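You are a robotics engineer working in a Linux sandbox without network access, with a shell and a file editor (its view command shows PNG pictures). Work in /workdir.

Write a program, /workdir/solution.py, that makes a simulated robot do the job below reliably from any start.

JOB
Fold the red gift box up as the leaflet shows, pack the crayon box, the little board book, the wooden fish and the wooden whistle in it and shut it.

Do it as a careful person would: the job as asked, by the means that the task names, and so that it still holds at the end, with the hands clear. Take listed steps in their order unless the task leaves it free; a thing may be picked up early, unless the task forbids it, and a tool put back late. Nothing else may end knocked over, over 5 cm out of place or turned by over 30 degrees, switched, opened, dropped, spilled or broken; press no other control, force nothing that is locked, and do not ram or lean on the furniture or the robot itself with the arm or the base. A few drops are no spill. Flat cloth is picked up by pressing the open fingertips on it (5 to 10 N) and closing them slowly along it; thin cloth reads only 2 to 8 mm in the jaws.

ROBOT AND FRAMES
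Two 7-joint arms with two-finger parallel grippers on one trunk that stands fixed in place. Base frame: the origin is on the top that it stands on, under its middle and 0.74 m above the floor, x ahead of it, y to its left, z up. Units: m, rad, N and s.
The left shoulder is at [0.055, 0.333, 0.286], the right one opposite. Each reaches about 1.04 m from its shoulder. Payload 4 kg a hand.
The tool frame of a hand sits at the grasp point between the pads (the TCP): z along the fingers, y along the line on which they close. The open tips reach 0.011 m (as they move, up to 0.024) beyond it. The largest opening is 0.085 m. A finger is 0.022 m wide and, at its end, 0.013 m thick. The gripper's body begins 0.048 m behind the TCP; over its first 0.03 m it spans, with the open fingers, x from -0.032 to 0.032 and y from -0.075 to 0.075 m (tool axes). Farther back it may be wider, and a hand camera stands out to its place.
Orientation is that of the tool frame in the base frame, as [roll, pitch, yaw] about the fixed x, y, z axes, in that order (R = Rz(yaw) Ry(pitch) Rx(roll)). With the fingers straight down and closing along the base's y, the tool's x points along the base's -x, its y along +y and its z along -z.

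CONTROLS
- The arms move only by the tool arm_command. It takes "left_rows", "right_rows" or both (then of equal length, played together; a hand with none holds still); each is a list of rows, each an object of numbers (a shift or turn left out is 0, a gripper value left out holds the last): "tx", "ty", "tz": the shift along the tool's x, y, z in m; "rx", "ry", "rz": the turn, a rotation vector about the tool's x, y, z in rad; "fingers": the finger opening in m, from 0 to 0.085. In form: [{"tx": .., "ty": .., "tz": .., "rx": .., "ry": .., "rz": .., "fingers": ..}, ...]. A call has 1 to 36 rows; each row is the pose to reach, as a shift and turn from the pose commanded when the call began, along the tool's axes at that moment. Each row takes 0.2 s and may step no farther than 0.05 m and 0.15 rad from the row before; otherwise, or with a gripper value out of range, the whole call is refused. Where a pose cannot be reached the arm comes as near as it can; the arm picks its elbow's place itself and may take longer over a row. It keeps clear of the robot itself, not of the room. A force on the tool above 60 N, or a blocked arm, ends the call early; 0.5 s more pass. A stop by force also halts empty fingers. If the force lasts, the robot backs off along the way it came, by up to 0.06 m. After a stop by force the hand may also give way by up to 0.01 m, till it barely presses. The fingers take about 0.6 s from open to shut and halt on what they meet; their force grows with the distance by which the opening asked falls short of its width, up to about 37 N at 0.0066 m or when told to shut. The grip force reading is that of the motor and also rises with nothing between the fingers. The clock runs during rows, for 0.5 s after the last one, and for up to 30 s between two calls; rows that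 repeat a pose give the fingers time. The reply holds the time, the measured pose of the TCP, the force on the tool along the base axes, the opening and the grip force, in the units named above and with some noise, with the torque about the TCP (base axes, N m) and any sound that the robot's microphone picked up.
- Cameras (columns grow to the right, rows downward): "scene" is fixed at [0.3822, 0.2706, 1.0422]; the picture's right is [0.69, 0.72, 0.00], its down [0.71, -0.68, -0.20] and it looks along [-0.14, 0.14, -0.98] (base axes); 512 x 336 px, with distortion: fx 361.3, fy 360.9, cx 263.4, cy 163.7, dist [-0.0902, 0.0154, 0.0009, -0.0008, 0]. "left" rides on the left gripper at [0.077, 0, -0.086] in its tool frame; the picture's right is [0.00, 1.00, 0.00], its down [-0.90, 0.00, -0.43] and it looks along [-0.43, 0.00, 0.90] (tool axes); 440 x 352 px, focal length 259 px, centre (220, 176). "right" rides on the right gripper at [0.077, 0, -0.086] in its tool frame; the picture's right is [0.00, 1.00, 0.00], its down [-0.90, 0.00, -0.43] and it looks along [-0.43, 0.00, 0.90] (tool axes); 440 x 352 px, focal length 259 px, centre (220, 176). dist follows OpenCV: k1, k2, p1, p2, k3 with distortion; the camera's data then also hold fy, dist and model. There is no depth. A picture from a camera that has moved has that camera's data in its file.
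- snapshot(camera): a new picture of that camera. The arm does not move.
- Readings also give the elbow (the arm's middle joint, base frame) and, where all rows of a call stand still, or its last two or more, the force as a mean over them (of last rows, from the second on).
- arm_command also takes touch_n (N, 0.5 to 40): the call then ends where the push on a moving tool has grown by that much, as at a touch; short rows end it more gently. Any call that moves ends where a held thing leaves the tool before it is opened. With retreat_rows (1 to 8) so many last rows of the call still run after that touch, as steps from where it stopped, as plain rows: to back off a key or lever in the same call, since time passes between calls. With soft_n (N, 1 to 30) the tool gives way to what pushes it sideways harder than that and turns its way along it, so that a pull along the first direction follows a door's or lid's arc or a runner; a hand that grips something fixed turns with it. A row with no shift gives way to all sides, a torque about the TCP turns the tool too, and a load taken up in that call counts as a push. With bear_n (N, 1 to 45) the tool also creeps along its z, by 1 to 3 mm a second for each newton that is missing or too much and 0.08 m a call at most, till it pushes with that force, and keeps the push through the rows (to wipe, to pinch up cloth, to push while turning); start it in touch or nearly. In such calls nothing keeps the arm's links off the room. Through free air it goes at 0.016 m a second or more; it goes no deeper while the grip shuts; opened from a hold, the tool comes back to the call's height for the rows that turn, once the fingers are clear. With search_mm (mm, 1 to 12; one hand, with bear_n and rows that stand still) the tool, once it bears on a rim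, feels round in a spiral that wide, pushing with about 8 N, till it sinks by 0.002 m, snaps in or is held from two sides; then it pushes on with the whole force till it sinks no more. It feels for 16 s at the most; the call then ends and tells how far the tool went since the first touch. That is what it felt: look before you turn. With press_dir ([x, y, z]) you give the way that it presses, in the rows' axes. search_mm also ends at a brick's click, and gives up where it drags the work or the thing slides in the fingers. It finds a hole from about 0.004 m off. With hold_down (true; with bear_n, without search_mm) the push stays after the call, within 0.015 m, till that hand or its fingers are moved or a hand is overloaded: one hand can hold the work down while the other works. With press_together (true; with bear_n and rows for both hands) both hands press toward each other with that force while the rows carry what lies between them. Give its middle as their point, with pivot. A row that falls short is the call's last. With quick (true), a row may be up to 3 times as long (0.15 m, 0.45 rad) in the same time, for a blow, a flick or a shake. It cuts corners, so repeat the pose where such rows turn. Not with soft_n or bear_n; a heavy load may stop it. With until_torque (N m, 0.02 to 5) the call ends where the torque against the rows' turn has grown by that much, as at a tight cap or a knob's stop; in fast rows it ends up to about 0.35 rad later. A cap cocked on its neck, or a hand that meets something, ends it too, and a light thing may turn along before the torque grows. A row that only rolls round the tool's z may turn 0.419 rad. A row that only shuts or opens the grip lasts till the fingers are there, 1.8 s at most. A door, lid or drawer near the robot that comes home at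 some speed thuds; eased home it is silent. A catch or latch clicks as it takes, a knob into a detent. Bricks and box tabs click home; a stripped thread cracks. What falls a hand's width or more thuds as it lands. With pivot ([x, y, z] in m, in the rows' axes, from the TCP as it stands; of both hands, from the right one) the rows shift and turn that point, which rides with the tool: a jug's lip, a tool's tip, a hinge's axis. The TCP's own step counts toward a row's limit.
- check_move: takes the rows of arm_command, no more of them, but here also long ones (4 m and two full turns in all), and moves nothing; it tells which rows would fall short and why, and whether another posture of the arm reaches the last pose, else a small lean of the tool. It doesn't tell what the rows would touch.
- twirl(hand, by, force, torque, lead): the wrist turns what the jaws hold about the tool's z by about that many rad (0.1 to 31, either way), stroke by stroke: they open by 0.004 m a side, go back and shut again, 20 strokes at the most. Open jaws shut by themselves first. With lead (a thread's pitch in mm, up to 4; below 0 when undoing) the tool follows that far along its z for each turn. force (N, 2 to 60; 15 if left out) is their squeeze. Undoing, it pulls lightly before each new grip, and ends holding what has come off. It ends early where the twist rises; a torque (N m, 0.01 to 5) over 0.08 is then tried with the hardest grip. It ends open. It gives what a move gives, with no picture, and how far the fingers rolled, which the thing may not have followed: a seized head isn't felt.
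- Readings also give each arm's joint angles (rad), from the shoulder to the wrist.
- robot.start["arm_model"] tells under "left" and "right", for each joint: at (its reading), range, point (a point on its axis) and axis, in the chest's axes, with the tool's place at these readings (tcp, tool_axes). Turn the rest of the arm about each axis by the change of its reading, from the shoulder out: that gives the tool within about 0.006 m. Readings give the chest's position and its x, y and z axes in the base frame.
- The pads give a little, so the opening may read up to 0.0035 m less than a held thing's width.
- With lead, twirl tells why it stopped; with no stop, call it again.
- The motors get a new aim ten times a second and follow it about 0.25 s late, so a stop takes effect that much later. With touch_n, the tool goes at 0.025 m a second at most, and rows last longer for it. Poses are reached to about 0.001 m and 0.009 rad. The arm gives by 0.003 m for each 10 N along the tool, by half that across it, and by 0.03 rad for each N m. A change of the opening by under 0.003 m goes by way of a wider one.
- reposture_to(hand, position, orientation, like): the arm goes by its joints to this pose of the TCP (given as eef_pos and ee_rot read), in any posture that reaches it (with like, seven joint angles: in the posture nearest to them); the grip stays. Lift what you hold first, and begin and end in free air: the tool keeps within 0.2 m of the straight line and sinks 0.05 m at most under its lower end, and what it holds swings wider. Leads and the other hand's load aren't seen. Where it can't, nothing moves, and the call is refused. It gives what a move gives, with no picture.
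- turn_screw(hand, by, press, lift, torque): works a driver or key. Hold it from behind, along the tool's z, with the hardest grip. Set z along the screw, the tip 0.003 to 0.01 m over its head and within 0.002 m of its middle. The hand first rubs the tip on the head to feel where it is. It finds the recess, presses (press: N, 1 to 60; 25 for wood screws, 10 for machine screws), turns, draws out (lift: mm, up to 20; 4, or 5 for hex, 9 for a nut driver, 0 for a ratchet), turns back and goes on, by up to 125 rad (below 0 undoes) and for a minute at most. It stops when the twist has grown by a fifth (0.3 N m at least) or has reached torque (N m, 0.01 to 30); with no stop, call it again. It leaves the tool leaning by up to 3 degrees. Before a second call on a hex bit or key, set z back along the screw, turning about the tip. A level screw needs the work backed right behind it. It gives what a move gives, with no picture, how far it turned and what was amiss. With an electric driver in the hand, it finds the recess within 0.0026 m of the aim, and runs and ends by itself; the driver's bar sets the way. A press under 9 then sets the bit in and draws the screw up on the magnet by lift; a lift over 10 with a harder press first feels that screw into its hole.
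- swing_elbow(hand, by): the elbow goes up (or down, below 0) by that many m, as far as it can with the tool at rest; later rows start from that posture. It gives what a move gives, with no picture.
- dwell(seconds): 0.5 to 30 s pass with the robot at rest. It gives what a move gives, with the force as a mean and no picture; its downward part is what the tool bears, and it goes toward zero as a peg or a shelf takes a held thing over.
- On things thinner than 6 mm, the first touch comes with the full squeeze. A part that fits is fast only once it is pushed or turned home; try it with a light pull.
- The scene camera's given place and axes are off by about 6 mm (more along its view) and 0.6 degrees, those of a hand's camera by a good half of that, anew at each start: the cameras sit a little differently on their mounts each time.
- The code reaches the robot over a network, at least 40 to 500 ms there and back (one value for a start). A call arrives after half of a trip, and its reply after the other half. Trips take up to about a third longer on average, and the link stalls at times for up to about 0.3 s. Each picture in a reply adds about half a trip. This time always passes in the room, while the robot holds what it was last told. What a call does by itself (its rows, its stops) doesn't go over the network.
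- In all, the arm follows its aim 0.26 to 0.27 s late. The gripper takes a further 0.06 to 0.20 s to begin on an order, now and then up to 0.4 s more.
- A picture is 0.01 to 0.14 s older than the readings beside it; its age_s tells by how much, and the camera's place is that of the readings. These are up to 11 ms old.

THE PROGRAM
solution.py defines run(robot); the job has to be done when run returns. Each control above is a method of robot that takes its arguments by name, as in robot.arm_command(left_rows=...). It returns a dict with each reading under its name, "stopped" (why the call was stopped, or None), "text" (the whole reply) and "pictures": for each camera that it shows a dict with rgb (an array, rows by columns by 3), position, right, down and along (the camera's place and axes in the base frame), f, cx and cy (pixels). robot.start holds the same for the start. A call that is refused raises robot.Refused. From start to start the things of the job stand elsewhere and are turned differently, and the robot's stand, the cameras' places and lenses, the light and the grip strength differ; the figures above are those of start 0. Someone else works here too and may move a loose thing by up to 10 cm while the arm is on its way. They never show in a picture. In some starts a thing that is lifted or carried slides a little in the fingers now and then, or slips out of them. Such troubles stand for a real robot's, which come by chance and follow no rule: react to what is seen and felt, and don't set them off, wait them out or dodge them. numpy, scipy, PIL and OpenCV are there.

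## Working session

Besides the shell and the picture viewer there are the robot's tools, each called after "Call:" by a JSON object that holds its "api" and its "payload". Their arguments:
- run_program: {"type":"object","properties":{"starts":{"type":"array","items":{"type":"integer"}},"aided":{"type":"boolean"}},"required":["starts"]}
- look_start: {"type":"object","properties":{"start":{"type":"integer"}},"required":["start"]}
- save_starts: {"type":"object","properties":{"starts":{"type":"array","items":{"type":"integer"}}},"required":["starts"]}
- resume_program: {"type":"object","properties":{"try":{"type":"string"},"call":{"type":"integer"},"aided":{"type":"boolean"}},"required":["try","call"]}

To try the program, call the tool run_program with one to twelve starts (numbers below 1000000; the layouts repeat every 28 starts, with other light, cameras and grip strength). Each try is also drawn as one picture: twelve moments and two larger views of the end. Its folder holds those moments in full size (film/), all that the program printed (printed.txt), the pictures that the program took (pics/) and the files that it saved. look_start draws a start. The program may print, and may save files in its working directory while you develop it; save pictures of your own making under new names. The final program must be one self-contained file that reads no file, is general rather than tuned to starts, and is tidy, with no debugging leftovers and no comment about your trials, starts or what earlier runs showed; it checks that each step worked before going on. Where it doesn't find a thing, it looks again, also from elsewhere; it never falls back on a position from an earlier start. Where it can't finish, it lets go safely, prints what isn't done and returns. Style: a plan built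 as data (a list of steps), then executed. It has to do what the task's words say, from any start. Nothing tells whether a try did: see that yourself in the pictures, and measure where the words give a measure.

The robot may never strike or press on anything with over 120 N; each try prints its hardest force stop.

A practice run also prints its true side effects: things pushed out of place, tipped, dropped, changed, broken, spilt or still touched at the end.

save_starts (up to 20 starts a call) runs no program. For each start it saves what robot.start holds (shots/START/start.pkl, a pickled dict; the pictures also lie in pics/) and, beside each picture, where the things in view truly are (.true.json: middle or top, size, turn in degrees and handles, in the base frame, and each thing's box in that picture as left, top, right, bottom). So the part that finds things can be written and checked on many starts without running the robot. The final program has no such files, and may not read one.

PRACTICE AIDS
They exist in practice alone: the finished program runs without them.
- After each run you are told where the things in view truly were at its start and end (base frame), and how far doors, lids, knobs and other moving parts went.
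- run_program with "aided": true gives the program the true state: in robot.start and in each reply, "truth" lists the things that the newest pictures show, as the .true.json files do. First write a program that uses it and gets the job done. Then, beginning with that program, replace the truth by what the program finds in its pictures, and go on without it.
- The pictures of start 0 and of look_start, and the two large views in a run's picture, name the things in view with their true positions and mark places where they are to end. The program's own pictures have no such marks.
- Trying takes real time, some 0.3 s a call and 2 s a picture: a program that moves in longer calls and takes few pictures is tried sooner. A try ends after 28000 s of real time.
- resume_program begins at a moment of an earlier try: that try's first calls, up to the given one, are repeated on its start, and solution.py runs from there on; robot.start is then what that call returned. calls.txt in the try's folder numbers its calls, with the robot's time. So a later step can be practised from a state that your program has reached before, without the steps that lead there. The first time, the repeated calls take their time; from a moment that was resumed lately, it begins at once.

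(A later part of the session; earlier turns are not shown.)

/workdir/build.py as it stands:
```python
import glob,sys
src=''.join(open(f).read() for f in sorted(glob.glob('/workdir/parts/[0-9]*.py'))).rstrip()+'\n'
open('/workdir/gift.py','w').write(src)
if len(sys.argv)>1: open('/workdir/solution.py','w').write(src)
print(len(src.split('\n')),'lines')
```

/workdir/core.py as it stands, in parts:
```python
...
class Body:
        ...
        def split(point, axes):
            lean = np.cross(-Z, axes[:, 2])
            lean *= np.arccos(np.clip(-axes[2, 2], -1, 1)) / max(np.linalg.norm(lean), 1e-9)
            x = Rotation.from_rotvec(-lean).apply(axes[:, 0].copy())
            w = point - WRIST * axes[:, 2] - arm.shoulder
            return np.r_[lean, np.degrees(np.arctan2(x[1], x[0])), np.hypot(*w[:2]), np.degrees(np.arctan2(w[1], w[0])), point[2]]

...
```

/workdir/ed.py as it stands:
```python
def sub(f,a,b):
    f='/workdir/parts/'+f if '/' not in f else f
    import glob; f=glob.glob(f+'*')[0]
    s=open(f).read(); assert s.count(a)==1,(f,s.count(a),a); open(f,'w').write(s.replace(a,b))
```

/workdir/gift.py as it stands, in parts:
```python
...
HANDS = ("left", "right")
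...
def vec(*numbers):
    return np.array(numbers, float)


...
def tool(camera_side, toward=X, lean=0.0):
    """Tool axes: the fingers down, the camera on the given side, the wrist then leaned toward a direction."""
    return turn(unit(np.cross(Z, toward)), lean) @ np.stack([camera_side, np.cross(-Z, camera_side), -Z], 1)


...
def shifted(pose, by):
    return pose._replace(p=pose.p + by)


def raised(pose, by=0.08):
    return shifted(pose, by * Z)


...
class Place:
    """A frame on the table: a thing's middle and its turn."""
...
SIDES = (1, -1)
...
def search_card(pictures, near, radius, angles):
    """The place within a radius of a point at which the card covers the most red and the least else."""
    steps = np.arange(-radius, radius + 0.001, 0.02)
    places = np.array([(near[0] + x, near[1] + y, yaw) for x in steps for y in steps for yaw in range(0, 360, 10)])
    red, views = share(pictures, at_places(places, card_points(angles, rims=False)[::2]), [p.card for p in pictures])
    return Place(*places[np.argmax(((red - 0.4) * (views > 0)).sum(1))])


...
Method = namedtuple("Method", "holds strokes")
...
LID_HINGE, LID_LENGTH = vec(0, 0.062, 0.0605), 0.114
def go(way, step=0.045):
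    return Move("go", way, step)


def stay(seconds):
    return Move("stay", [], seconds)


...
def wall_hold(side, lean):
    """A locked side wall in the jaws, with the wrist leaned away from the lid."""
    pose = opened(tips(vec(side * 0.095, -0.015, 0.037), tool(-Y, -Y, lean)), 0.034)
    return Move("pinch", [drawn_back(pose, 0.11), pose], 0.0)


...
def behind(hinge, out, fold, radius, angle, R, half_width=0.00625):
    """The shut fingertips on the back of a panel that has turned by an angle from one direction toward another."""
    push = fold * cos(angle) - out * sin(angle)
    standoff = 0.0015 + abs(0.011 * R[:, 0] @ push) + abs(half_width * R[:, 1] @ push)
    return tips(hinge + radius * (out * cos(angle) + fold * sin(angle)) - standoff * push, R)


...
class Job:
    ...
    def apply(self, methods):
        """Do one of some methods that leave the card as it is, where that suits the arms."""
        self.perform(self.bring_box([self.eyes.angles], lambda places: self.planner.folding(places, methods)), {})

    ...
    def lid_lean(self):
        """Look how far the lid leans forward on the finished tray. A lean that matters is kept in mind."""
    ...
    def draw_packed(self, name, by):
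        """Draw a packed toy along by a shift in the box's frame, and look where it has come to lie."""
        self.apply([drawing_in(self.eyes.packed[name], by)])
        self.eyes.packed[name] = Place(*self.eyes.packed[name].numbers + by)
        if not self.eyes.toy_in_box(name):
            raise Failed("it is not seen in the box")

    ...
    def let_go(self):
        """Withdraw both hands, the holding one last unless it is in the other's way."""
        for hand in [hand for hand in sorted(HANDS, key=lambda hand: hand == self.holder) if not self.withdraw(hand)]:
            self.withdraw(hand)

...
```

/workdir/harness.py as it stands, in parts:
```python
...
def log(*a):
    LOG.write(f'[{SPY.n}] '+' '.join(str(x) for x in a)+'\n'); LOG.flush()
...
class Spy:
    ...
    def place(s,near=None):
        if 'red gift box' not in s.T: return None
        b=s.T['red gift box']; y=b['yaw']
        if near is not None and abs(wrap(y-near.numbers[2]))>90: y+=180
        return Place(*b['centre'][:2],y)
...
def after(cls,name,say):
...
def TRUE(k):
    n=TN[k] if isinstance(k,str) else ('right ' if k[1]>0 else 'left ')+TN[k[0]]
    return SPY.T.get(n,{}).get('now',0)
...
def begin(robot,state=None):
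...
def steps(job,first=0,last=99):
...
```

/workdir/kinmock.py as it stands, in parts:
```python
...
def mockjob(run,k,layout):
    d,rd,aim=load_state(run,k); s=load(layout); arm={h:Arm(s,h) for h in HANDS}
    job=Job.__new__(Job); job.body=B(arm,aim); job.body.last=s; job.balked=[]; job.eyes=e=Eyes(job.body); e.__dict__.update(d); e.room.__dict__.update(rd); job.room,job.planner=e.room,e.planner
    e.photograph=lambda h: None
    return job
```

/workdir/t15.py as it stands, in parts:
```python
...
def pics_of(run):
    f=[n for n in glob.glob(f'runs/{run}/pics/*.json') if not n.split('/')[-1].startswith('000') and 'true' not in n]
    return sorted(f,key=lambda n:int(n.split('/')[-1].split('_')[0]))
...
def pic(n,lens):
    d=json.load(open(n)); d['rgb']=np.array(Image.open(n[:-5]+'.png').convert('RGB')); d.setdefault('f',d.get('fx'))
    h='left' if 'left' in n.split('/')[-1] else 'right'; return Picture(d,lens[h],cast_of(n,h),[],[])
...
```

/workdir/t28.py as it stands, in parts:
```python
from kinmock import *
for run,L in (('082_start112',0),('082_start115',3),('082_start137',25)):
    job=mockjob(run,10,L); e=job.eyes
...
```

```bash
cd /workdir && cat t15.py | head -30; cat t34.py | head -40; cat parts/5_sight.py | sed -n 60,150p
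```

```text
from t6 import *
import glob,re,json,os
from PIL import Image
def pics_of(run):
    f=[n for n in glob.glob(f'runs/{run}/pics/*.json') if not n.split('/')[-1].startswith('000') and 'true' not in n]
    return sorted(f,key=lambda n:int(n.split('/')[-1].split('_')[0]))
CASTS={}
def cast_of(n,h): return CASTS.setdefault((os.path.dirname(n),h),table_tint(np.array(Image.open(os.path.dirname(n)+f"/000_{h}.png").convert("RGB"))))
def pic(n,lens):
    d=json.load(open(n)); d['rgb']=np.array(Image.open(n[:-5]+'.png').convert('RGB')); d.setdefault('f',d.get('fx'))
    h='left' if 'left' in n.split('/')[-1] else 'right'; return Picture(d,lens[h],cast_of(n,h),[],[])
def cases(k):
    for f in sorted(glob.glob(f'runs/0[6-9]*/state_{k}.pkl')):
        run=f.split('/')[1]; log=open(f'runs/{run}/log.txt').read()
        m=re.search(rf'END {k} True.*pics (\d+)',log)
        if not m or 'STEP 0' not in log: continue
        d,rd,aim=load_state(run,k); n=pics_of(run)[int(m.group(1))-1]
        if os.path.exists(n[:-5]+'.png') and 'packed' in d: yield run,d,n
if __name__=='__main__':
  name='wooden fish'
  for k in (8,9):
    for run,d,n in cases(k):
        p=pic(n,d['lens']); box=d['place']; floor=grid(box.p-0.13,box.p+0.13,0.001,THICK)
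        inb=(np.abs(box.local(floor)[...,:2])<(0.09,0.055)).all(-1); out=[]
        for hues in ((13,35),(10,30),(8,27)):
            colour=p.coloured(hues)&~p.red; patch=morph(colour,cv2.MORPH_CLOSE,5); patch2=morph(morph(colour,cv2.MORPH_OPEN,2),cv2.MORPH_CLOSE,3)
            for q in (patch,patch2):
                pl,s=search_toy([p],[q],[q],name,floor+TOY_HEIGHT*Z,1.0*~inb,6); out.append('%.2f'%s)
        print(k,run,n.split('/')[-1],out,np.round(1000*box.local(pl.p)[:2]),flush=True)
from kinmock import *
from t15 import pic,pics_of
import glob,re,json
def dbt(A): return {n:15 if n=='lid' else 5 if n in A else 1 for n in CREASES}
f={n.split('/')[-1].split('_')[0]:n for n in pics_of('085_start194')}
lens={h:np.zeros(7) for h in HANDS}
for pair,k in ((('305','307'),5),(('357','359'),5),(('408','410'),6),(('422','424'),6),(('458','461'),7),(('493','496'),7)):
    A={}
    for s in PLAN[1:k]: A.update({**s.resting,**s.besides})
    ps=[pic(f[x],lens) for x in pair]
    mid=np.mean([p.position+p.axes[:,2]*p.position[2]/-p.axes[2,2] for p in ps],0)
    r=fit_card(ps,search_card(ps,mid,.1,A),A,dbt(A)); print(pair,r[0].numbers,round(r[2],2),{k:round(v) for k,v in r[1].items() if k in('lid','back','tuck')},flush=True)
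for g in sorted(glob.glob('runs/08[24]*/state_5.pkl'))[::2]:
    run=g.split('/')[1]; log=open(f'runs/{run}/log.txt').read(); out=[]
    for k in (5,6):
        m=re.search(rf'END {k} True.*pics (\d+)',log); d,rd,aim=load_state(run,k); F=pics_of(run); i=int(m.group(1))
        ps=[pic(n,d['lens']) for n in F[i-2:i]]; A=d['angles']
        r=fit_card(ps,d['place'],A,dbt(A)); out.append('q%.2f back %.1f lid %.1f sum %.1f'%(r[2],r[1]['back'],r[1]['lid'],r[1]['back']+r[1]['lid']-88))
    print(run,out,flush=True)
        """What has a colour, but is neither the card nor the floor beside the table."""
        rays = np.stack([*((np.indices(self.red.shape)[::-1].T - self.centre) / self.f).T, np.ones(self.red.shape)], -1) @ self.axes.T
        beside = room.inside(self.position + rays * self.position[2] / np.maximum(-rays[..., 2:], 1e-3)) < 0.012
        return morph(morph((self.saturation > 0.22) & ~self.red & ~(self.floor & beside), cv2.MORPH_OPEN, 1), cv2.MORPH_CLOSE, 4)

    def pixels(self, points):
        local = ((points - self.position) @ self.axes - self.lens[:3]) @ matrix(self.lens[3:6])
        return self.centre + self.f * (1 + self.lens[6]) * local[..., :2] / np.maximum(local[..., 2:], 1e-3)

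    def at(self, image, pixels):
        """A mask's values at pixels, and False outside the picture."""
        column, row = np.moveaxis(np.round(pixels).astype(int), -1, 0)
        inside = (column >= 2) & (column < image.shape[1] - 2) & (row >= 2) & (row < image.shape[0] - 2)
        return image[row * inside, column * inside] & inside

    def faces(self, place, angles):
        """Each panel's turn and shift in the base frame, for the one of its two faces that this picture shows."""
        faces = {}
        for name, (R, p) in folded(angles).items():
            R, p = place.R @ R, place.point(p)
            faces[name] = R, p + THICK * R[:, 2] * ((self.position - p) @ R[:, 2] > 0)
        return faces

    def silhouette(self, faces):
        mask = np.zeros(self.card.shape, np.uint8)
        for name, (R, p) in faces.items():
            cv2.fillPoly(mask, [np.int32(np.clip(self.pixels(CARD[name].outline @ R.T + p), -4000, 4000) * 16)], 1, shift=4)
        return mask > 0

    def contour(self, place, angles):
        """For each panel, the points of its rim that lie on the card's silhouette and in plain view."""
        faces = self.faces(place, angles)
        outside = ~morph(self.silhouette(faces), cv2.MORPH_CLOSE, 2) & self.seen
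        chosen = {}
        for name, (R, p) in faces.items():
            points, normals = RIMS[name]
            pixels = self.pixels(points @ R.T + p)
            outward = unit(self.pixels((points + 0.001 * normals) @ R.T + p) - pixels)
            chosen[name] = points[self.at(self.seen, pixels - 3 * outward) & self.at(outside, pixels + 2.5 * outward)]
        return chosen

    def errors(self, place, angles, contour):
        """How many pixels the contour's points lie beyond the red that the picture shows."""
        points = np.concatenate([contour[name] @ R.T + p for name, (R, p) in self.faces(place, angles).items()])
        return ndimage.map_coordinates(self.beyond, self.pixels(points).T[::-1], order=1, mode="nearest")


def share(pictures, points, masks):
    """At each point, the share of the pictures with it in view in which it lies on the mask; and their number."""
    hits, views = np.zeros(points.shape[:-1]), np.zeros(points.shape[:-1])
    for picture, mask in zip(pictures, masks):
        pixels = picture.pixels(points)
        hits += picture.at(mask & picture.seen, pixels)
        views += picture.at(picture.seen, pixels)
    return hits / np.maximum(views, 1), views


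def search_card(pictures, near, radius, angles):
    """The place within a radius of a point at which the card covers the most red and the least else."""
    steps = np.arange(-radius, radius + 0.001, 0.02)
    places = np.array([(near[0] + x, near[1] + y, yaw) for x in steps for y in steps for yaw in range(0, 360, 10)])
    red, views = share(pictures, at_places(places, card_points(angles, rims=False)[::2]), [p.card for p in pictures])
    return Place(*places[np.argmax(((red - 0.4) * (views > 0)).sum(1))])


def fit_card(pictures, place, angles, doubts, lenses=(), place_doubt=0.05):
    """Bring the card's silhouette onto the pictures by its place, the angles in doubt and any lenses given.

    Gives the place, the angles and the share of the silhouette that then lies on an edge of the red.
    """
    first = np.r_[place.numbers, [angles.get(name, 0.0) for name in doubts], np.ravel(lenses)]
    doubt = np.r_[place_doubt, place_doubt, 400 * place_doubt, list(doubts.values()), np.tile(LENS_DOUBT, len(lenses))]

    def unpack(offsets):
        numbers = first + offsets * doubt
        for lens, values in zip(lenses, numbers[3 + len(doubts):].reshape(-1, 7)):
            lens[:] = values
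        return Place(*numbers[:3]), {**angles, **dict(zip(doubts, np.maximum(numbers[3:], LEAST_ANGLE)))}

    def errors(offsets):
        state = unpack(offsets)
        return np.concatenate([picture.errors(*state, contour) for picture, contour in zip(pictures, contours)])

    offsets = np.zeros(len(first))
    for scale in (14, 10, 7, 5, 3.5, 2.5, 2, 1.5, 1.2, 1, 1):
        state = unpack(offsets)
        contours = [picture.contour(*state) for picture in pictures]
        error = errors(offsets)
        slope = np.array([(errors(offsets + step) - error) / 0.01 for step in 0.01 * np.eye(len(first))]).T
        weight = 0.25 / scale / (1 + (error / (1.5 * scale)) ** 2) ** 2
        offsets -= np.linalg.solve(slope.T * weight @ slope + np.eye(len(first)), slope.T * weight @ error + offsets)
```

```bash
cd /workdir && cat > t37.py <<'E'
from kinmock import *
from t15 import pic,pics_of
import glob,re,sys
half=int(sys.argv[1])
if half==0:
    f={n.split('/')[-1].split('_')[0]:n for n in pics_of('085_start194')}
    lens={h:np.zeros(7) for h in HANDS}
    for pair in (('408','410'),('422','424'),('458','461'),('493','496'),('504','506')):
        job=mockjob('082_start112',6,0); e=job.eyes
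        ps=[pic(f[x],lens) for x in pair]
        mid=np.mean([p.position+p.axes[:,2]*p.position[2]/-p.axes[2,2] for p in ps],0)
        e.place=search_card(ps,mid,.1,e.angles); e.box_pictures=lambda s: ps
        try: print('194',pair,'lean %.1f'%job.lid_lean(),e.place.numbers,flush=True)
        except Exception as x: print(pair,repr(x))
for g in sorted(glob.glob('runs/08[24]*/state_6.pkl'))[half::2]:
    run=g.split('/')[1]; log=open(f'runs/{run}/log.txt').read(); L=int(run.split('start')[1])%28
    m=re.search(r'END 6 True.*pics (\d+)',log); F=pics_of(run); i=int(m.group(1))
    job=mockjob(run,6,L); e=job.eyes; ps=[pic(n,e.lens) for n in F[i-2:i]]; e.box_pictures=lambda s: ps
    t=time.time(); print(run,'lean %.1f'%job.lid_lean(),'%.0fs'%(time.time()-t),flush=True)
E
(timeout 400 python t37.py 0 > /tmp/a0 2>&1 &  timeout 400 python t37.py 1 > /tmp/a1 2>&1; wait); cat /tmp/a0 /tmp/a1
```

```text
('408', '410') Failed('the box does not look as expected')
194 ('422', '424') lean 9.2 [ 0.257  0.383 91.75 ]
194 ('458', '461') lean 10.1 [ 0.258  0.382 91.559]
194 ('493', '496') lean 9.9 [ 0.357  0.457 91.46 ]
('504', '506') Failed('the box does not look as expected')
082_start112 lean -0.6 2s
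082_start115 lean -0.2 2s
082_start121 lean 0.9 2s
082_start123 lean 0.6 2s
082_start131 lean 0.7 3s
084_start142 lean 0.7 2s
084_start146 lean -1.3 3s
084_start153 lean 0.9 2s
084_start158 lean 0.6 1s
084_start162 lean -0.7 2s
082_start113 lean -0.3 2s
082_start119 lean -0.1 2s
082_start122 lean -0.2 2s
082_start126 lean -1.4 3s
082_start137 lean -1.6 2s
084_start144 lean 1.0 2s
084_start148 lean 1.2 2s
084_start156 lean -1.5 2s
084_start161 lean -0.1 2s
084_start163 lean -0.5 2s
```

```bash
cd /workdir && python - <<'E'
from ed import sub
sub('9a','UPRIGHT = 6 ','UPRIGHT = 4 ')
E
python build.py && cat > dev_lean.py <<'E'
import sys; sys.path.insert(0,'/workdir')
from harness import *
def bending(side,sign,far):
    def stroke(camera):
        way=[behind(LID_HINGE+side*0.117*X,Z,sign*Y,0.075,a,tool(camera*side*X,side*X,12)) for a in np.linspace(-20,far,8)]
        start=shifted(way[0],side*0.05*X)
        return [go([raised(start,0.05),start,way[0]]),go(way,0.008),stay(3),go(way[::-1],0.015),go([start,raised(start,0.05)])]
    return Method([wall_hold(-side,a) for a in ((35,) if sign<0 else (20,35))],[[stroke(c) for c in SIDES]])
def run(robot):
    job,spy=begin(robot)
    after(Job,'lid_lean',lambda j,r: '%.1f true lid %.1f back %.1f'%(r,TRUE('lid'),TRUE('back')))
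    k=int(np.asarray(robot.start['pictures']['left']['rgb']).sum()); log('VARIANT',k%3,k//3%2)
    ss=G.slot_shifts
    if k//3%2: G.slot_shifts=lambda name,packed: [s+vec(0.017,0,0)*(name=='wooden whistle') for s in ss(name,packed)]
    if not steps(job,0,6): return
    if abs(TRUE('lid'))<4:
        sign,far=[(-1,44),(-1,34),(1,36)][k%3]
        try: job.apply([bending(s,sign,far) for s in SIDES])
        except Failed as e: log('FORCED FAILED',e); job.let_go()
    if not steps(job,7,9): return
    job.eyes.place=Place(*job.eyes.place.numbers+(0.012,-0.01,4))
    if not steps(job,10,11): return
    if not k//3%2:
        try: job.draw_packed(*[('crayon box',vec(-0.009,0,0)),('wooden fish',vec(0.009,0,0)),('wooden whistle',vec(0.016,-0.013,0))][k%3])
        except Failed as e: log('FORCED FAILED',e); job.let_go()
    steps(job,12)
E
python - <<'E'
import sys; sys.path.insert(0,'/workdir')
import gift
for i,s in enumerate(gift.PLAN): print(i,s.name)
E
cp dev_lean.py solution.py
```

```text
2132 lines
0 find the things
1 raise the front wall
2 raise the back wall
3 fold the right ears in
4 fold the left ears in
5 roll the right wall over its ears and lock it
6 roll the left wall over its ears and lock it
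7 stand the lid upright
8 pack the crayon box
9 pack the board book
10 pack the wooden fish
11 pack the wooden whistle
12 draw the toys out of the way of the lid's flaps
13 fold the lid's right wing
14 fold the lid's left wing
15 fold the tuck flap
16 shut the lid
```

Call:
{"api": "run_program", "payload": {"starts": [194,112,113,119,121,123], "aided": true}}

```text
start 194: the program ran to its end; ended at 2215 s after 777 calls; force stops 0; side effects: none; picture: runs/086_start194/film.png
truly, at the start (base frame, m): red gift box middle [0.162, 0.135, 0.002], turned 28.0 degrees; crayon box middle [0.026, -0.121, 0.009], turned 143.0 degrees; little board book middle [0.229, -0.079, 0.009], turned 5.0 degrees; wooden fish middle [0.287, -0.307, 0.009], turned -19.0 degrees; wooden whistle middle [0.323, -0.016, 0.009], turned -135.0 degrees; gift box leaflet middle [0.492, 0.083, 0.133], turned -90.0 degrees; red gift box right inner wall middle [0.333, 0.225, 0.002], turned to 0.0 degrees (shut 90.0, open 0.0); red gift box right wall top middle [0.304, 0.21, 0.002], turned to 0.0 degrees (shut 90.0, open 0.0); red gift box right front ear middle [0.309, 0.115, 0.002], turned to -0.0 degrees (shut 90.0, open 0.0); red gift box right outer wall middle [0.275, 0.195, 0.002], turned to -0.0 degrees (shut 90.0, open 0.0); red gift box right back ear middle [0.228, 0.269, 0.002], turned to 0.0 degrees (shut 90.0, open 0.0); red gift box front wall middle [0.203, 0.057, 0.002], turned to 0.0 degrees (shut 90.0, open 0.0); red gift box right lid wing middle [0.176, 0.342, 0.002], turned to 0.0 degrees (shut 90.0, open 0.0); red gift box back wall middle [0.12, 0.214, 0.002], turned to -0.0 degrees (shut 90.0, open 0.0)
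truly, at the end (base frame, m): red gift box middle [0.308, 0.411, 0.002], turned 40.0 degrees; crayon box middle [0.026, -0.121, 0.009], turned 143.0 degrees; red gift box inside top [0.306, 0.414, 0.003], turned 40.0 degrees; little board book middle [0.229, -0.079, 0.009], turned 5.0 degrees; wooden fish middle [0.287, -0.307, 0.009], turned -19.0 degrees; wooden whistle middle [0.323, -0.016, 0.009], turned -135.0 degrees; red gift box tuck flap middle [0.269, 0.456, 0.201], turned to 0.5 degrees (shut 90.0, open 0.0); red gift box left lid wing middle [0.184, 0.389, 0.119], turned to 0.4 degrees (shut 90.0, open 0.0); red gift box lid middle [0.267, 0.459, 0.118], turned to 9.6 degrees (shut 90.0, open 0.0); red gift box right lid wing middle [0.351, 0.528, 0.119], turned to 7.5 degrees (shut 90.0, open 0.0); red gift box left front ear middle [0.258, 0.323, 0.031], turned to 90.6 degrees (shut 90.0, open 0.0); red gift box front wall middle [0.347, 0.365, 0.031], turned to 87.0 degrees (shut 90.0, open 0.0); red gift box left back ear middle [0.212, 0.376, 0.033], turned to 87.7 degrees (shut 90.0, open 0.0); red gift box back wall middle [0.268, 0.459, 0.031], turned to 83.0 degrees (shut 90.0, open 0.0); red gift box right front ear middle [0.403, 0.446, 0.031], turned to 90.0 degrees (shut 90.0, open 0.0); red gift box left outer wall middle [0.211, 0.328, 0.002], turned to 0.6 degrees (shut 90.0, open 0.0)
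truly, parts that move: red gift box right inner wall turns from 90 (shut) to 0 (open) degrees: 0 at the start, -1.6 to 121.7 on the way, 59 at the end; red gift box right wall top turns from 90 (shut) to 0 (open) degrees: 0 at the start, 0 to 60.3 on the way, 25.5 at the end; red gift box right front ear turns from 90 (shut) to 0 (open) degrees: -0 at the start, -24.1 to 157 on the way, 90 at the end; red gift box right outer wall turns from 90 (shut) to 0 (open) degrees: -0 at the start, -0.6 to 90.5 on the way, 15.3 at the end; red gift box right back ear turns from 90 (shut) to 0 (open) degrees: 0 at the start, -36.2 to 150.4 on the way, 87.2 at the end; red gift box front wall turns from 90 (shut) to 0 (open) degrees: 0 at the start, 0 to 144.9 on the way, 87 at the end; red gift box right lid wing turns from 90 (shut) to 0 (open) degrees: 0 at the start, 0 to 7.5 on the way, 7.5 at the end; red gift box back wall turns from 90 (shut) to 0 (open) degrees: -0 at the start, -1.3 to 149.9 on the way, 83 at the end
Could not raise the back wall: the card did not stay folded
Could not raise the back wall: the card did not stay folded
Could not raise the back wall: the card did not stay folded
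Could not raise the back wall: the card did not stay folded
Could not roll the right wall over its ears and lock it: the card did not lock
Could not roll the right wall over its ears and lock it: the card did not lock
Could not roll the right wall over its ears and lock it: the card did not lock
Could not roll the right wall over its ears and lock it: the card did not lock
Could not roll the right wall over its ears and lock it: the card did not lock
Could not roll the right wall over its ears and lock it: the card did not lock
FAILED at 5 roll the right wall over its ears and lock it

start 112: the program ran to its end; ended at 2538 s after 827 calls; force stops 0; side effects: none; picture: runs/086_start112/film.png
truly, at the start (base frame, m): red gift box middle [0.251, 0.256, 0.002], turned 70.0 degrees; crayon box middle [0.234, 0.566, 0.009], turned -124.0 degrees; red gift box inside top [0.247, 0.257, 0.003], turned 70.0 degrees; little board book middle [0.336, 0.578, 0.009], turned 30.0 degrees; wooden fish middle [0.36, 0.793, 0.009], turned 17.0 degrees; wooden whistle middle [0.138, 0.643, 0.009], turned -100.0 degrees; red gift box left front ear middle [0.292, 0.113, 0.002], turned to -0.0 degrees (shut 90.0, open 0.0); red gift box front wall middle [0.334, 0.227, 0.002], turned to 0.0 degrees (shut 90.0, open 0.0); red gift box left outer wall middle [0.208, 0.136, 0.002], turned to -0.0 degrees (shut 90.0, open 0.0); red gift box left wall top middle [0.197, 0.105, 0.002], turned to 0.0 degrees (shut 90.0, open 0.0); red gift box left inner wall middle [0.186, 0.074, 0.002], turned to 0.0 degrees (shut 90.0, open 0.0); red gift box right front ear middle [0.373, 0.341, 0.002], turned to -0.0 degrees (shut 90.0, open 0.0); red gift box right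 outer wall middle [0.294, 0.377, 0.002], turned to -0.0 degrees (shut 90.0, open 0.0); red gift box left back ear middle [0.128, 0.171, 0.002], turned to 0.0 degrees (shut 90.0, open 0.0); red gift box back wall middle [0.167, 0.286, 0.002], turned to -0.0 degrees (shut 90.0, open 0.0)
truly, at the end (base frame, m): red gift box right wall top middle [0.29, -0.045, 0.061], turned to 83.1 degrees (shut 90.0, open 0.0); red gift box left wall top middle [0.254, 0.142, 0.061], turned to 82.0 degrees (shut 90.0, open 0.0); red gift box right lid wing middle [0.289, -0.038, 0.036], turned to 89.0 degrees (shut 90.0, open 0.0); red gift box right inner wall middle [0.29, -0.042, 0.032], turned to 96.2 degrees (shut 90.0, open 0.0); red gift box right outer wall middle [0.291, -0.049, 0.031], turned to 89.6 degrees (shut 90.0, open 0.0); red gift box lid middle [0.272, 0.048, 0.058], turned to 91.0 degrees (shut 90.0, open 0.0); red gift box left lid wing middle [0.256, 0.132, 0.037], turned to 94.4 degrees (shut 90.0, open 0.0); red gift box left inner wall middle [0.255, 0.138, 0.032], turned to 97.2 degrees (shut 90.0, open 0.0); red gift box left outer wall middle [0.253, 0.145, 0.031], turned to 89.6 degrees (shut 90.0, open 0.0); red gift box back wall middle [0.329, 0.059, 0.031], turned to 91.3 degrees (shut 90.0, open 0.0); red gift box front wall middle [0.214, 0.037, 0.031], turned to 89.1 degrees (shut 90.0, open 0.0); red gift box tuck flap middle [0.217, 0.037, 0.03], turned to 88.6 degrees (shut 90.0, open 0.0); small candle middle [0.235, -0.355, 0.036], turned 90.0 degrees; small candle middle [0.235, -0.405, 0.036], turned 90.0 degrees
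truly, parts that move: red gift box left front ear turns from 90 (shut) to 0 (open) degrees: -0 at the start, -19.3 to 154.5 on the way, 89.5 at the end; red gift box front wall turns from 90 (shut) to 0 (open) degrees: 0 at the start, 0 to 143.2 on the way, 89.1 at the end; red gift box left outer wall turns from 90 (shut) to 0 (open) degrees: -0 at the start, -0 to 90.4 on the way, 89.6 at the end; red gift box left wall top turns from 90 (shut) to 0 (open) degrees: 0 at the start, 0 to 93.3 on the way, 82 at the end; red gift box left inner wall turns from 90 (shut) to 0 (open) degrees: 0 at the start, 0 to 108.6 on the way, 97.2 at the end; red gift box right front ear turns from 90 (shut) to 0 (open) degrees: -0 at the start, -19.3 to 156.1 on the way, 89.5 at the end; red gift box right outer wall turns from 90 (shut) to 0 (open) degrees: -0 at the start, -1.6 to 90.4 on the way, 89.6 at the end; red gift box left back ear turns from 90 (shut) to 0 (open) degrees: 0 at the start, -38.5 to 150.3 on the way, 89.5 at the end

start 113: the program ran to its end; ended at 2308 s after 812 calls; force stops 0; side effects: none; picture: runs/086_start113/film.png
truly, at the start (base frame, m): red gift box middle [0.215, -0.202, 0.002], turned 96.0 degrees; crayon box middle [0.228, 0.304, 0.009], turned -97.0 degrees; red gift box inside top [0.211, -0.202, 0.003], turned 96.0 degrees; little board book middle [0.24, 0.112, 0.009], turned 123.0 degrees; wooden fish middle [0.127, 0.246, 0.009], turned 32.0 degrees; wooden whistle middle [0.109, 0.045, 0.009], turned 77.0 degrees; red gift box front wall middle [0.303, -0.193, 0.002], turned to 0.0 degrees (shut 90.0, open 0.0); red gift box left front ear middle [0.314, -0.313, 0.002], turned to -0.0 degrees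 (shut 90.0, open 0.0); red gift box right front ear middle [0.29, -0.072, 0.002], turned to -0.0 degrees (shut 90.0, open 0.0); red gift box right inner wall middle [0.196, -0.009, 0.002], turned to 0.0 degrees (shut 90.0, open 0.0); red gift box left outer wall middle [0.228, -0.329, 0.002], turned to -0.0 degrees (shut 90.0, open 0.0); red gift box right wall top middle [0.199, -0.042, 0.002], turned to 0.0 degrees (shut 90.0, open 0.0); red gift box left wall top middle [0.231, -0.362, 0.002], turned to 0.0 degrees (shut 90.0, open 0.0); red gift box right outer wall middle [0.202, -0.074, 0.002], turned to -0.0 degrees (shut 90.0, open 0.0); red gift box left inner wall middle [0.234, -0.394, 0.002], turned to 0.0 degrees (shut 90.0, open 0.0)
truly, at the end (base frame, m): red gift box middle [0.252, -0.045, 0.002], turned -99.0 degrees; red gift box right wall top middle [0.238, -0.139, 0.061], turned to 81.4 degrees (shut 90.0, open 0.0); red gift box lid middle [0.253, -0.045, 0.058], turned to 91.0 degrees (shut 90.0, open 0.0); red gift box right lid wing middle [0.24, -0.13, 0.036], turned to 93.4 degrees (shut 90.0, open 0.0); red gift box right inner wall middle [0.239, -0.136, 0.033], turned to 97.9 degrees (shut 90.0, open 0.0); red gift box right outer wall middle [0.238, -0.143, 0.031], turned to 89.6 degrees (shut 90.0, open 0.0); red gift box front wall middle [0.193, -0.037, 0.031], turned to 89.1 degrees (shut 90.0, open 0.0); red gift box back wall middle [0.31, -0.054, 0.031], turned to 91.3 degrees (shut 90.0, open 0.0); red gift box left wall top middle [0.266, 0.049, 0.061], turned to 81.4 degrees (shut 90.0, open 0.0); red gift box left inner wall middle [0.266, 0.045, 0.033], turned to 97.8 degrees (shut 90.0, open 0.0); red gift box left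 outer wall middle [0.267, 0.052, 0.031], turned to 89.6 degrees (shut 90.0, open 0.0)
truly, parts that move: red gift box front wall turns from 90 (shut) to 0 (open) degrees: 0 at the start, 0 to 144.3 on the way, 89.1 at the end; red gift box left front ear turns from 90 (shut) to 0 (open) degrees: -0 at the start, -22.3 to 153.3 on the way, 89.5 at the end; red gift box right front ear turns from 90 (shut) to 0 (open) degrees: -0 at the start, -22.3 to 153.7 on the way, 89.5 at the end; red gift box right inner wall turns from 90 (shut) to 0 (open) degrees: 0 at the start, 0 to 107.2 on the way, 97.9 at the end; red gift box left outer wall turns from 90 (shut) to 0 (open) degrees: -0 at the start, -0.1 to 90.4 on the way, 89.6 at the end; red gift box right wall top turns from 90 (shut) to 0 (open) degrees: 0 at the start, 0 to 92.9 on the way, 81.4 at the end; red gift box left wall top turns from 90 (shut) to 0 (open) degrees: 0 at the start, -0.6 to 92.1 on the way, 81.4 at the end; red gift box right outer wall turns from 90 (shut) to 0 (open) degrees: -0 at the start, -0 to 90.4 on the way, 89.6 at the end
Could not pack the wooden whistle: the wooden whistle is not between the fingers

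start 119: the program ran to its end; ended at 2500 s after 817 calls; force stops 0; side effects: none; picture: runs/086_start119/film.png
truly, at the start (base frame, m): red gift box middle [0.233, -0.23, 0.002], turned 101.0 degrees; crayon box middle [0.254, 0.158, 0.009], turned -62.0 degrees; red gift box inside top [0.229, -0.231, 0.003], turned 101.0 degrees; little board book middle [0.148, 0.159, 0.009], turned 161.0 degrees; wooden fish middle [0.158, 0.286, 0.009], turned -23.0 degrees; wooden whistle middle [0.001, 0.11, 0.009], turned 177.0 degrees; red gift box front wall middle [0.319, -0.214, 0.002], turned to 0.0 degrees (shut 90.0, open 0.0); red gift box left front ear middle [0.341, -0.333, 0.002], turned to -0.0 degrees (shut 90.0, open 0.0); red gift box right front ear middle [0.296, -0.095, 0.002], turned to -0.0 degrees (shut 90.0, open 0.0); red gift box left outer wall middle [0.257, -0.356, 0.002], turned to -0.0 degrees (shut 90.0, open 0.0); red gift box right outer wall middle [0.209, -0.105, 0.002], turned to -0.0 degrees (shut 90.0, open 0.0); red gift box left wall top middle [0.263, -0.388, 0.002], turned to 0.0 degrees (shut 90.0, open 0.0); red gift box right wall top middle [0.202, -0.072, 0.002], turned to 0.0 degrees (shut 90.0, open 0.0); red gift box right inner wall middle [0.196, -0.041, 0.002], turned to 0.0 degrees (shut 90.0, open 0.0); red gift box left inner wall middle [0.269, -0.42, 0.002], turned to 0.0 degrees (shut 90.0, open 0.0); red gift box back wall middle [0.146, -0.247, 0.002], turned to -0.0 degrees (shut 90.0, open 0.0)
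truly, at the end (base frame, m): red gift box right wall top middle [0.287, -0.009, 0.061], turned to 81.4 degrees (shut 90.0, open 0.0); red gift box left wall top middle [0.238, 0.175, 0.061], turned to 81.8 degrees (shut 90.0, open 0.0); red gift box right lid wing middle [0.285, -0.001, 0.037], turned to 92.1 degrees (shut 90.0, open 0.0); red gift box right inner wall middle [0.286, -0.006, 0.033], turned to 97.8 degrees (shut 90.0, open 0.0); red gift box right outer wall middle [0.288, -0.013, 0.031], turned to 89.6 degrees (shut 90.0, open 0.0); red gift box lid middle [0.263, 0.083, 0.059], turned to 90.1 degrees (shut 90.0, open 0.0); red gift box left lid wing middle [0.241, 0.164, 0.038], turned to 96.3 degrees (shut 90.0, open 0.0); red gift box left inner wall middle [0.239, 0.171, 0.032], turned to 97.5 degrees (shut 90.0, open 0.0); red gift box left outer wall middle [0.237, 0.178, 0.031], turned to 89.6 degrees (shut 90.0, open 0.0); red gift box back wall middle [0.319, 0.098, 0.031], turned to 91.3 degrees (shut 90.0, open 0.0); red gift box front wall middle [0.205, 0.067, 0.031], turned to 89.1 degrees (shut 90.0, open 0.0)
truly, parts that move: red gift box front wall turns from 90 (shut) to 0 (open) degrees: 0 at the start, 0 to 144.6 on the way, 89.1 at the end; red gift box left front ear turns from 90 (shut) to 0 (open) degrees: -0 at the start, -23.1 to 154.2 on the way, 89.5 at the end; red gift box right front ear turns from 90 (shut) to 0 (open) degrees: -0 at the start, -23.1 to 155 on the way, 89.5 at the end; red gift box left outer wall turns from 90 (shut) to 0 (open) degrees: -0 at the start, -0 to 90.4 on the way, 89.6 at the end; red gift box right outer wall turns from 90 (shut) to 0 (open) degrees: -0 at the start, -0.2 to 90.4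 on the way, 89.6 at the end; red gift box left wall top turns from 90 (shut) to 0 (open) degrees: 0 at the start, 0 to 91.8 on the way, 81.8 at the end; red gift box right wall top turns from 90 (shut) to 0 (open) degrees: 0 at the start, -0.5 to 93 on the way, 81.4 at the end; red gift box right inner wall turns from 90 (shut) to 0 (open) degrees: 0 at the start, 0 to 108.7 on the way, 97.8 at the end

start 121: the program ran to its end; ended at 2321 s after 805 calls; force stops 0; side effects: none; picture: runs/086_start121/film.png
truly, at the start (base frame, m): red gift box middle [0.314, 0.353, 0.002], turned 67.0 degrees; crayon box middle [0.062, 0.622, 0.009], turned -19.0 degrees; red gift box inside top [0.31, 0.355, 0.003], turned 67.0 degrees; little board book middle [0.035, 0.748, 0.009], turned -110.0 degrees; wooden fish middle [0.147, 0.723, 0.009], turned -108.0 degrees; wooden whistle middle [0.288, 0.622, 0.009], turned 50.0 degrees; red gift box left front ear middle [0.347, 0.208, 0.002], turned to -0.0 degrees (shut 90.0, open 0.0); red gift box left inner wall middle [0.238, 0.176, 0.002], turned to 0.0 degrees (shut 90.0, open 0.0); red gift box right wall top middle [0.377, 0.501, 0.002], turned to 0.0 degrees (shut 90.0, open 0.0); red gift box right inner wall middle [0.39, 0.531, 0.002], turned to 0.0 degrees (shut 90.0, open 0.0); red gift box left wall top middle [0.251, 0.206, 0.002], turned to 0.0 degrees (shut 90.0, open 0.0); red gift box right outer wall middle [0.364, 0.471, 0.002], turned to -0.0 degrees (shut 90.0, open 0.0); red gift box right back ear middle [0.281, 0.499, 0.002], turned to 0.0 degrees (shut 90.0, open 0.0); red gift box left outer wall middle [0.264, 0.236, 0.002], turned to -0.0 degrees (shut 90.0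, open 0.0); red gift box right front ear middle [0.442, 0.43, 0.002], turned to -0.0 degrees (shut 90.0, open 0.0); red gift box right lid wing middle [0.194, 0.523, 0.002], turned to 0.0 degrees (shut 90.0, open 0.0)
truly, at the end (base frame, m): red gift box right wall top middle [0.292, 0.022, 0.061], turned to 82.7 degrees (shut 90.0, open 0.0); red gift box left wall top middle [0.233, 0.203, 0.061], turned to 83.9 degrees (shut 90.0, open 0.0); red gift box right lid wing middle [0.289, 0.03, 0.036], turned to 91.0 degrees (shut 90.0, open 0.0); red gift box right inner wall middle [0.291, 0.026, 0.032], turned to 96.6 degrees (shut 90.0, open 0.0); red gift box right outer wall middle [0.293, 0.019, 0.031], turned to 89.6 degrees (shut 90.0, open 0.0); red gift box lid middle [0.263, 0.113, 0.058], turned to 91.0 degrees (shut 90.0, open 0.0); red gift box left lid wing middle [0.236, 0.195, 0.036], turned to 92.3 degrees (shut 90.0, open 0.0); red gift box left inner wall middle [0.235, 0.2, 0.032], turned to 95.4 degrees (shut 90.0, open 0.0); red gift box left outer wall middle [0.232, 0.207, 0.031], turned to 89.6 degrees (shut 90.0, open 0.0); red gift box front wall middle [0.206, 0.095, 0.031], turned to 89.1 degrees (shut 90.0, open 0.0); red gift box back wall middle [0.318, 0.131, 0.031], turned to 91.3 degrees (shut 90.0, open 0.0); pillar middle [0.225, -0.315, 0.083], turned 90.0 degrees; small candle middle [0.285, -0.305, 0.036], turned 90.0 degrees; spindle middle [0.226, -0.382, 0.094], turned 90.0 degrees; small candle middle [0.285, -0.355, 0.036], turned 90.0 degrees
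truly, parts that move: red gift box left front ear turns from 90 (shut) to 0 (open) degrees: -0 at the start, -20.1 to 152.3 on the way, 89.5 at the end; red gift box left inner wall turns from 90 (shut) to 0 (open) degrees: 0 at the start, 0 to 100.6 on the way, 95.4 at the end; red gift box right wall top turns from 90 (shut) to 0 (open) degrees: 0 at the start, -0.4 to 95.7 on the way, 82.7 at the end; red gift box right inner wall turns from 90 (shut) to 0 (open) degrees: 0 at the start, 0 to 108.9 on the way, 96.6 at the end; red gift box left wall top turns from 90 (shut) to 0 (open) degrees: 0 at the start, 0 to 93.8 on the way, 83.9 at the end; red gift box right outer wall turns from 90 (shut) to 0 (open) degrees: -0 at the start, -1.1 to 90.4 on the way, 89.6 at the end; red gift box right back ear turns from 90 (shut) to 0 (open) degrees: 0 at the start, -27.8 to 148.6 on the way, 89.5 at the end; red gift box left outer wall turns from 90 (shut) to 0 (open) degrees: -0 at the start, -0 to 90.4 on the way, 89.6 at the end
Could not pack the wooden fish: the box is not where it was

start 123: the program ran to its end; ended at 2379 s after 769 calls; force stops 0; side effects: none; picture: runs/086_start123/film.png
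truly, at the start (base frame, m): red gift box middle [0.241, 0.261, 0.002], turned 72.0 degrees; crayon box middle [0.058, 0.679, 0.009], turned 125.0 degrees; red gift box inside top [0.238, 0.262, 0.003], turned 72.0 degrees; little board book middle [0.114, 0.787, 0.009], turned 88.0 degrees; wooden fish middle [0.289, 0.58, 0.009], turned 96.0 degrees; wooden whistle middle [0.391, 0.621, 0.009], turned 82.0 degrees; red gift box left front ear middle [0.287, 0.119, 0.002], turned to -0.0 degrees (shut 90.0, open 0.0); red gift box left inner wall middle [0.181, 0.078, 0.002], turned to 0.0 degrees (shut 90.0, open 0.0); red gift box left wall top middle [0.192, 0.108, 0.002], turned to 0.0 degrees (shut 90.0, open 0.0); red gift box left outer wall middle [0.202, 0.14, 0.002], turned to -0.0 degrees (shut 90.0, open 0.0); red gift box front wall middle [0.325, 0.234, 0.002], turned to 0.0 degrees (shut 90.0, open 0.0); red gift box right inner wall middle [0.301, 0.445, 0.002], turned to 0.0 degrees (shut 90.0, open 0.0); red gift box right wall top middle [0.291, 0.414, 0.002], turned to 0.0 degrees (shut 90.0, open 0.0); red gift box right front ear middle [0.362, 0.349, 0.002], turned to -0.0 degrees (shut 90.0, open 0.0); red gift box right outer wall middle [0.281, 0.383, 0.002], turned to -0.0 degrees (shut 90.0, open 0.0); red gift box left back ear middle [0.121, 0.173, 0.002], turned to 0.0 degrees (shut 90.0, open 0.0)
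truly, at the end (base frame, m): red gift box right wall top middle [0.276, -0.064, 0.061], turned to 82.7 degrees (shut 90.0, open 0.0); red gift box lid middle [0.266, 0.031, 0.058], turned to 91.0 degrees (shut 90.0, open 0.0); red gift box right lid wing middle [0.275, -0.056, 0.036], turned to 90.4 degrees (shut 90.0, open 0.0); red gift box right inner wall middle [0.276, -0.06, 0.032], turned to 96.5 degrees (shut 90.0, open 0.0); red gift box right outer wall middle [0.276, -0.067, 0.031], turned to 89.6 degrees (shut 90.0, open 0.0); pillar middle [0.175, -0.365, 0.083], turned 90.0 degrees; spindle middle [0.176, -0.432, 0.094], turned 90.0 degrees; red gift box front wall middle [0.207, 0.024, 0.031], turned to 89.1 degrees (shut 90.0, open 0.0); red gift box back wall middle [0.324, 0.037, 0.031], turned to 91.3 degrees (shut 90.0, open 0.0); red gift box left wall top middle [0.256, 0.125, 0.061], turned to 84.3 degrees (shut 90.0, open 0.0); small candle middle [0.235, -0.355, 0.036], turned 90.0 degrees; small candle middle [0.235, -0.405, 0.036], turned 90.0 degrees; red gift box left lid wing middle [0.257, 0.116, 0.037], turned to 94.5 degrees (shut 90.0, open 0.0); red gift box left inner wall middle [0.256, 0.122, 0.032], turned to 95.0 degrees (shut 90.0, open 0.0); pillar middle [0.175, -0.495, 0.083], turned 90.0 degrees; red gift box left outer wall middle [0.255, 0.129, 0.031], turned to 89.6 degrees (shut 90.0, open 0.0)
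truly, parts that move: red gift box left front ear turns from 90 (shut) to 0 (open) degrees: -0 at the start, -17.8 to 151.2 on the way, 89.5 at the end; red gift box left inner wall turns from 90 (shut) to 0 (open) degrees: 0 at the start, 0 to 109 on the way, 95 at the end; red gift box left wall top turns from 90 (shut) to 0 (open) degrees: 0 at the start, 0 to 93.8 on the way, 84.3 at the end; red gift box left outer wall turns from 90 (shut) to 0 (open) degrees: -0 at the start, -0 to 90.4 on the way, 89.6 at the end; red gift box front wall turns from 90 (shut) to 0 (open) degrees: 0 at the start, 0 to 144.2 on the way, 89.1 at the end; red gift box right inner wall turns from 90 (shut) to 0 (open) degrees: 0 at the start, 0 to 108.9 on the way, 96.5 at the end; red gift box right wall top turns from 90 (shut) to 0 (open) degrees: 0 at the start, -0.5 to 97.9 on the way, 82.7 at the end; red gift box right front ear turns from 90 (shut) to 0 (open) degrees: -0 at the start, -17.8 to 151.6 on the way, 89.5 at the end
Could not pack the wooden fish: the box is not where it was
```

```bash
cd /workdir && cp solution_085.py solution.py; for s in 112 113 119 121 123; do echo == $s; grep -E 'VARIANT|lid_lean|draw_packed|FORCED|PRINT|STOP|TRAVELFAIL|FAILED' runs/086_start$s/log.txt | grep -v 'left the tool' | cut -c1-260; done
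```

```text
== 112
[0] VARIANT 2 1
[364]   lid_lean -14.3 true lid -9.9 back 83.7 (7s)
[387]   lid_lean 5.7 true lid 1.8 back 91.3 
[413]   lid_lean -5.6 true lid -1.7 back 83.8 (6s)
[437]   lid_lean 5.5 true lid 1.6 back 91.3 
[462]   lid_lean -5.7 true lid -1.7 back 83.8 (6s)
[645]   draw_packed wooden whistle by [-9.5959 -0.     -0.    ] ->  box [-49.6606  10.7157] T [-46.6224  11.6342] ; book [ 6.6504 18.7822] T [ 8.6931 19.7086] ; fish [56.4831 13.0635] T [55.7343 20.0671] ; stle [ 38.0475 -28.3264] T [ 39.0682 -27.3801] (18s)
== 113
[0] VARIANT 1 0
[331]   lid_lean 12.4 true lid 10.5 back 91.3 
[351]   lid_lean -6.2 true lid -1.7 back 83.7 
[372]   lid_lean 5.5 true lid 1.7 back 91.3 
[393]   lid_lean -5.5 true lid -1.8 back 84.4 
[414]   lid_lean 5.3 true lid 1.5 back 91.3 
[553] PRINT Could not pack the wooden whistle: the wooden whistle is not between the fingers
[645]   draw_packed wooden fish by [9. 0. 0.] ->  box [-48.4765   7.748 ] T [-49.4021   7.7096] ; book [ 8.434  15.9332] T [ 7.6106 17.6374] ; fish [-37.5175  -2.1074] T [-37.6438   2.6359] ; stle [ 23.836  -31.4459] T [ 24.9595 -32.0316] (19s)
== 119
[0] VARIANT 2 0
[358]   lid_lean -14.8 true lid -9.5 back 83.6 
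[394]   lid_lean 6.6 true lid 2.7 back 91.3 
[413]   lid_lean -6.3 true lid -1.5 back 83.8 
[433]   lid_lean 5.2 true lid 1.4 back 91.3 
[453]   lid_lean -6.4 true lid -1.7 back 83.8 
[607]    TRAVELFAIL left [-0.136 -0.017  0.329] j0 -127 from [-0.093  0.103  0.339] other [ 0.381 -0.33   0.341] no free way for the left hand
[613]    TRAVELFAIL right [-0.124 -0.063  0.329] j0 129 from [-0.112 -0.077  0.333] other [-0.148  0.211  0.339] no free way for the right hand
[619]    TRAVELFAIL left [-0.13   0.033  0.321] j0 -125 from [-0.129  0.054  0.35 ] other [-0.148 -0.21   0.341] no free way for the left hand
[626]    TRAVELFAIL right [-0.149  0.031  0.321] j0 119 from [-0.161 -0.077  0.359] other [0.299 0.329 0.339] no free way for the right hand
[645] FORCED FAILED no place for the box suits the arms
== 121
[0] VARIANT 2 1
[353]   lid_lean -13.6 true lid -9.6 back 83.6 (7s)
[376]   lid_lean 5.8 true lid 1.6 back 91.3 
[398]   lid_lean -4.1 true lid -1.6 back 84.8 
[420]   lid_lean 5.6 true lid 1.4 back 91.3 
[442]   lid_lean -4.3 true lid -1.5 back 84.4 
[529]   FAILED check_box q=0.62 d=[11.  -0.7] -2.2 err(u,v,yaw) -14.3 3.0 3.7
[529] PRINT Could not pack the wooden fish: the box is not where it was
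[639]   draw_packed wooden whistle by [-10.7844  -0.      -0.    ] ->  box [-54.4919   5.6241] T [-50.3625   7.5245] ; book [ 4.7319 20.0651] T [ 4.5052 19.1234] ; fish [55.3842 28.8027] T [55.5052 19.1879] ; stle [ 34.0511 -29.9587] T [ 31.8636 -31.6656] (17s
== 123
[0] VARIANT 0 1
[343]   lid_lean 19.3 true lid 16.2 back 91.3 
[365]   lid_lean -6.9 true lid -2.3 back 83.8 (5s)
[389]   lid_lean 5.6 true lid 2.1 back 91.3 
[413]   lid_lean -3.9 true lid -2.3 back 86.4 
[490]   FAILED check_box q=0.44 d=[3.6 2.8] -0.2 err(u,v,yaw) -13.0 -9.3 4.0
[496] PRINT Could not pack the wooden fish: the box is not where it was
[587]   draw_packed wooden whistle by [-8.9361 -0.     -0.    ] ->  box [-50.6965   5.5556] T [-49.6216   6.2209] ; book [ 6.8221 16.3542] T [ 5.9641 18.4778] ; fish [54.8633 14.1075] T [55.5319 21.3121] ; stle [ 32.7356 -31.755 ] T [ 34.9696 -30.8242] (14s)
```

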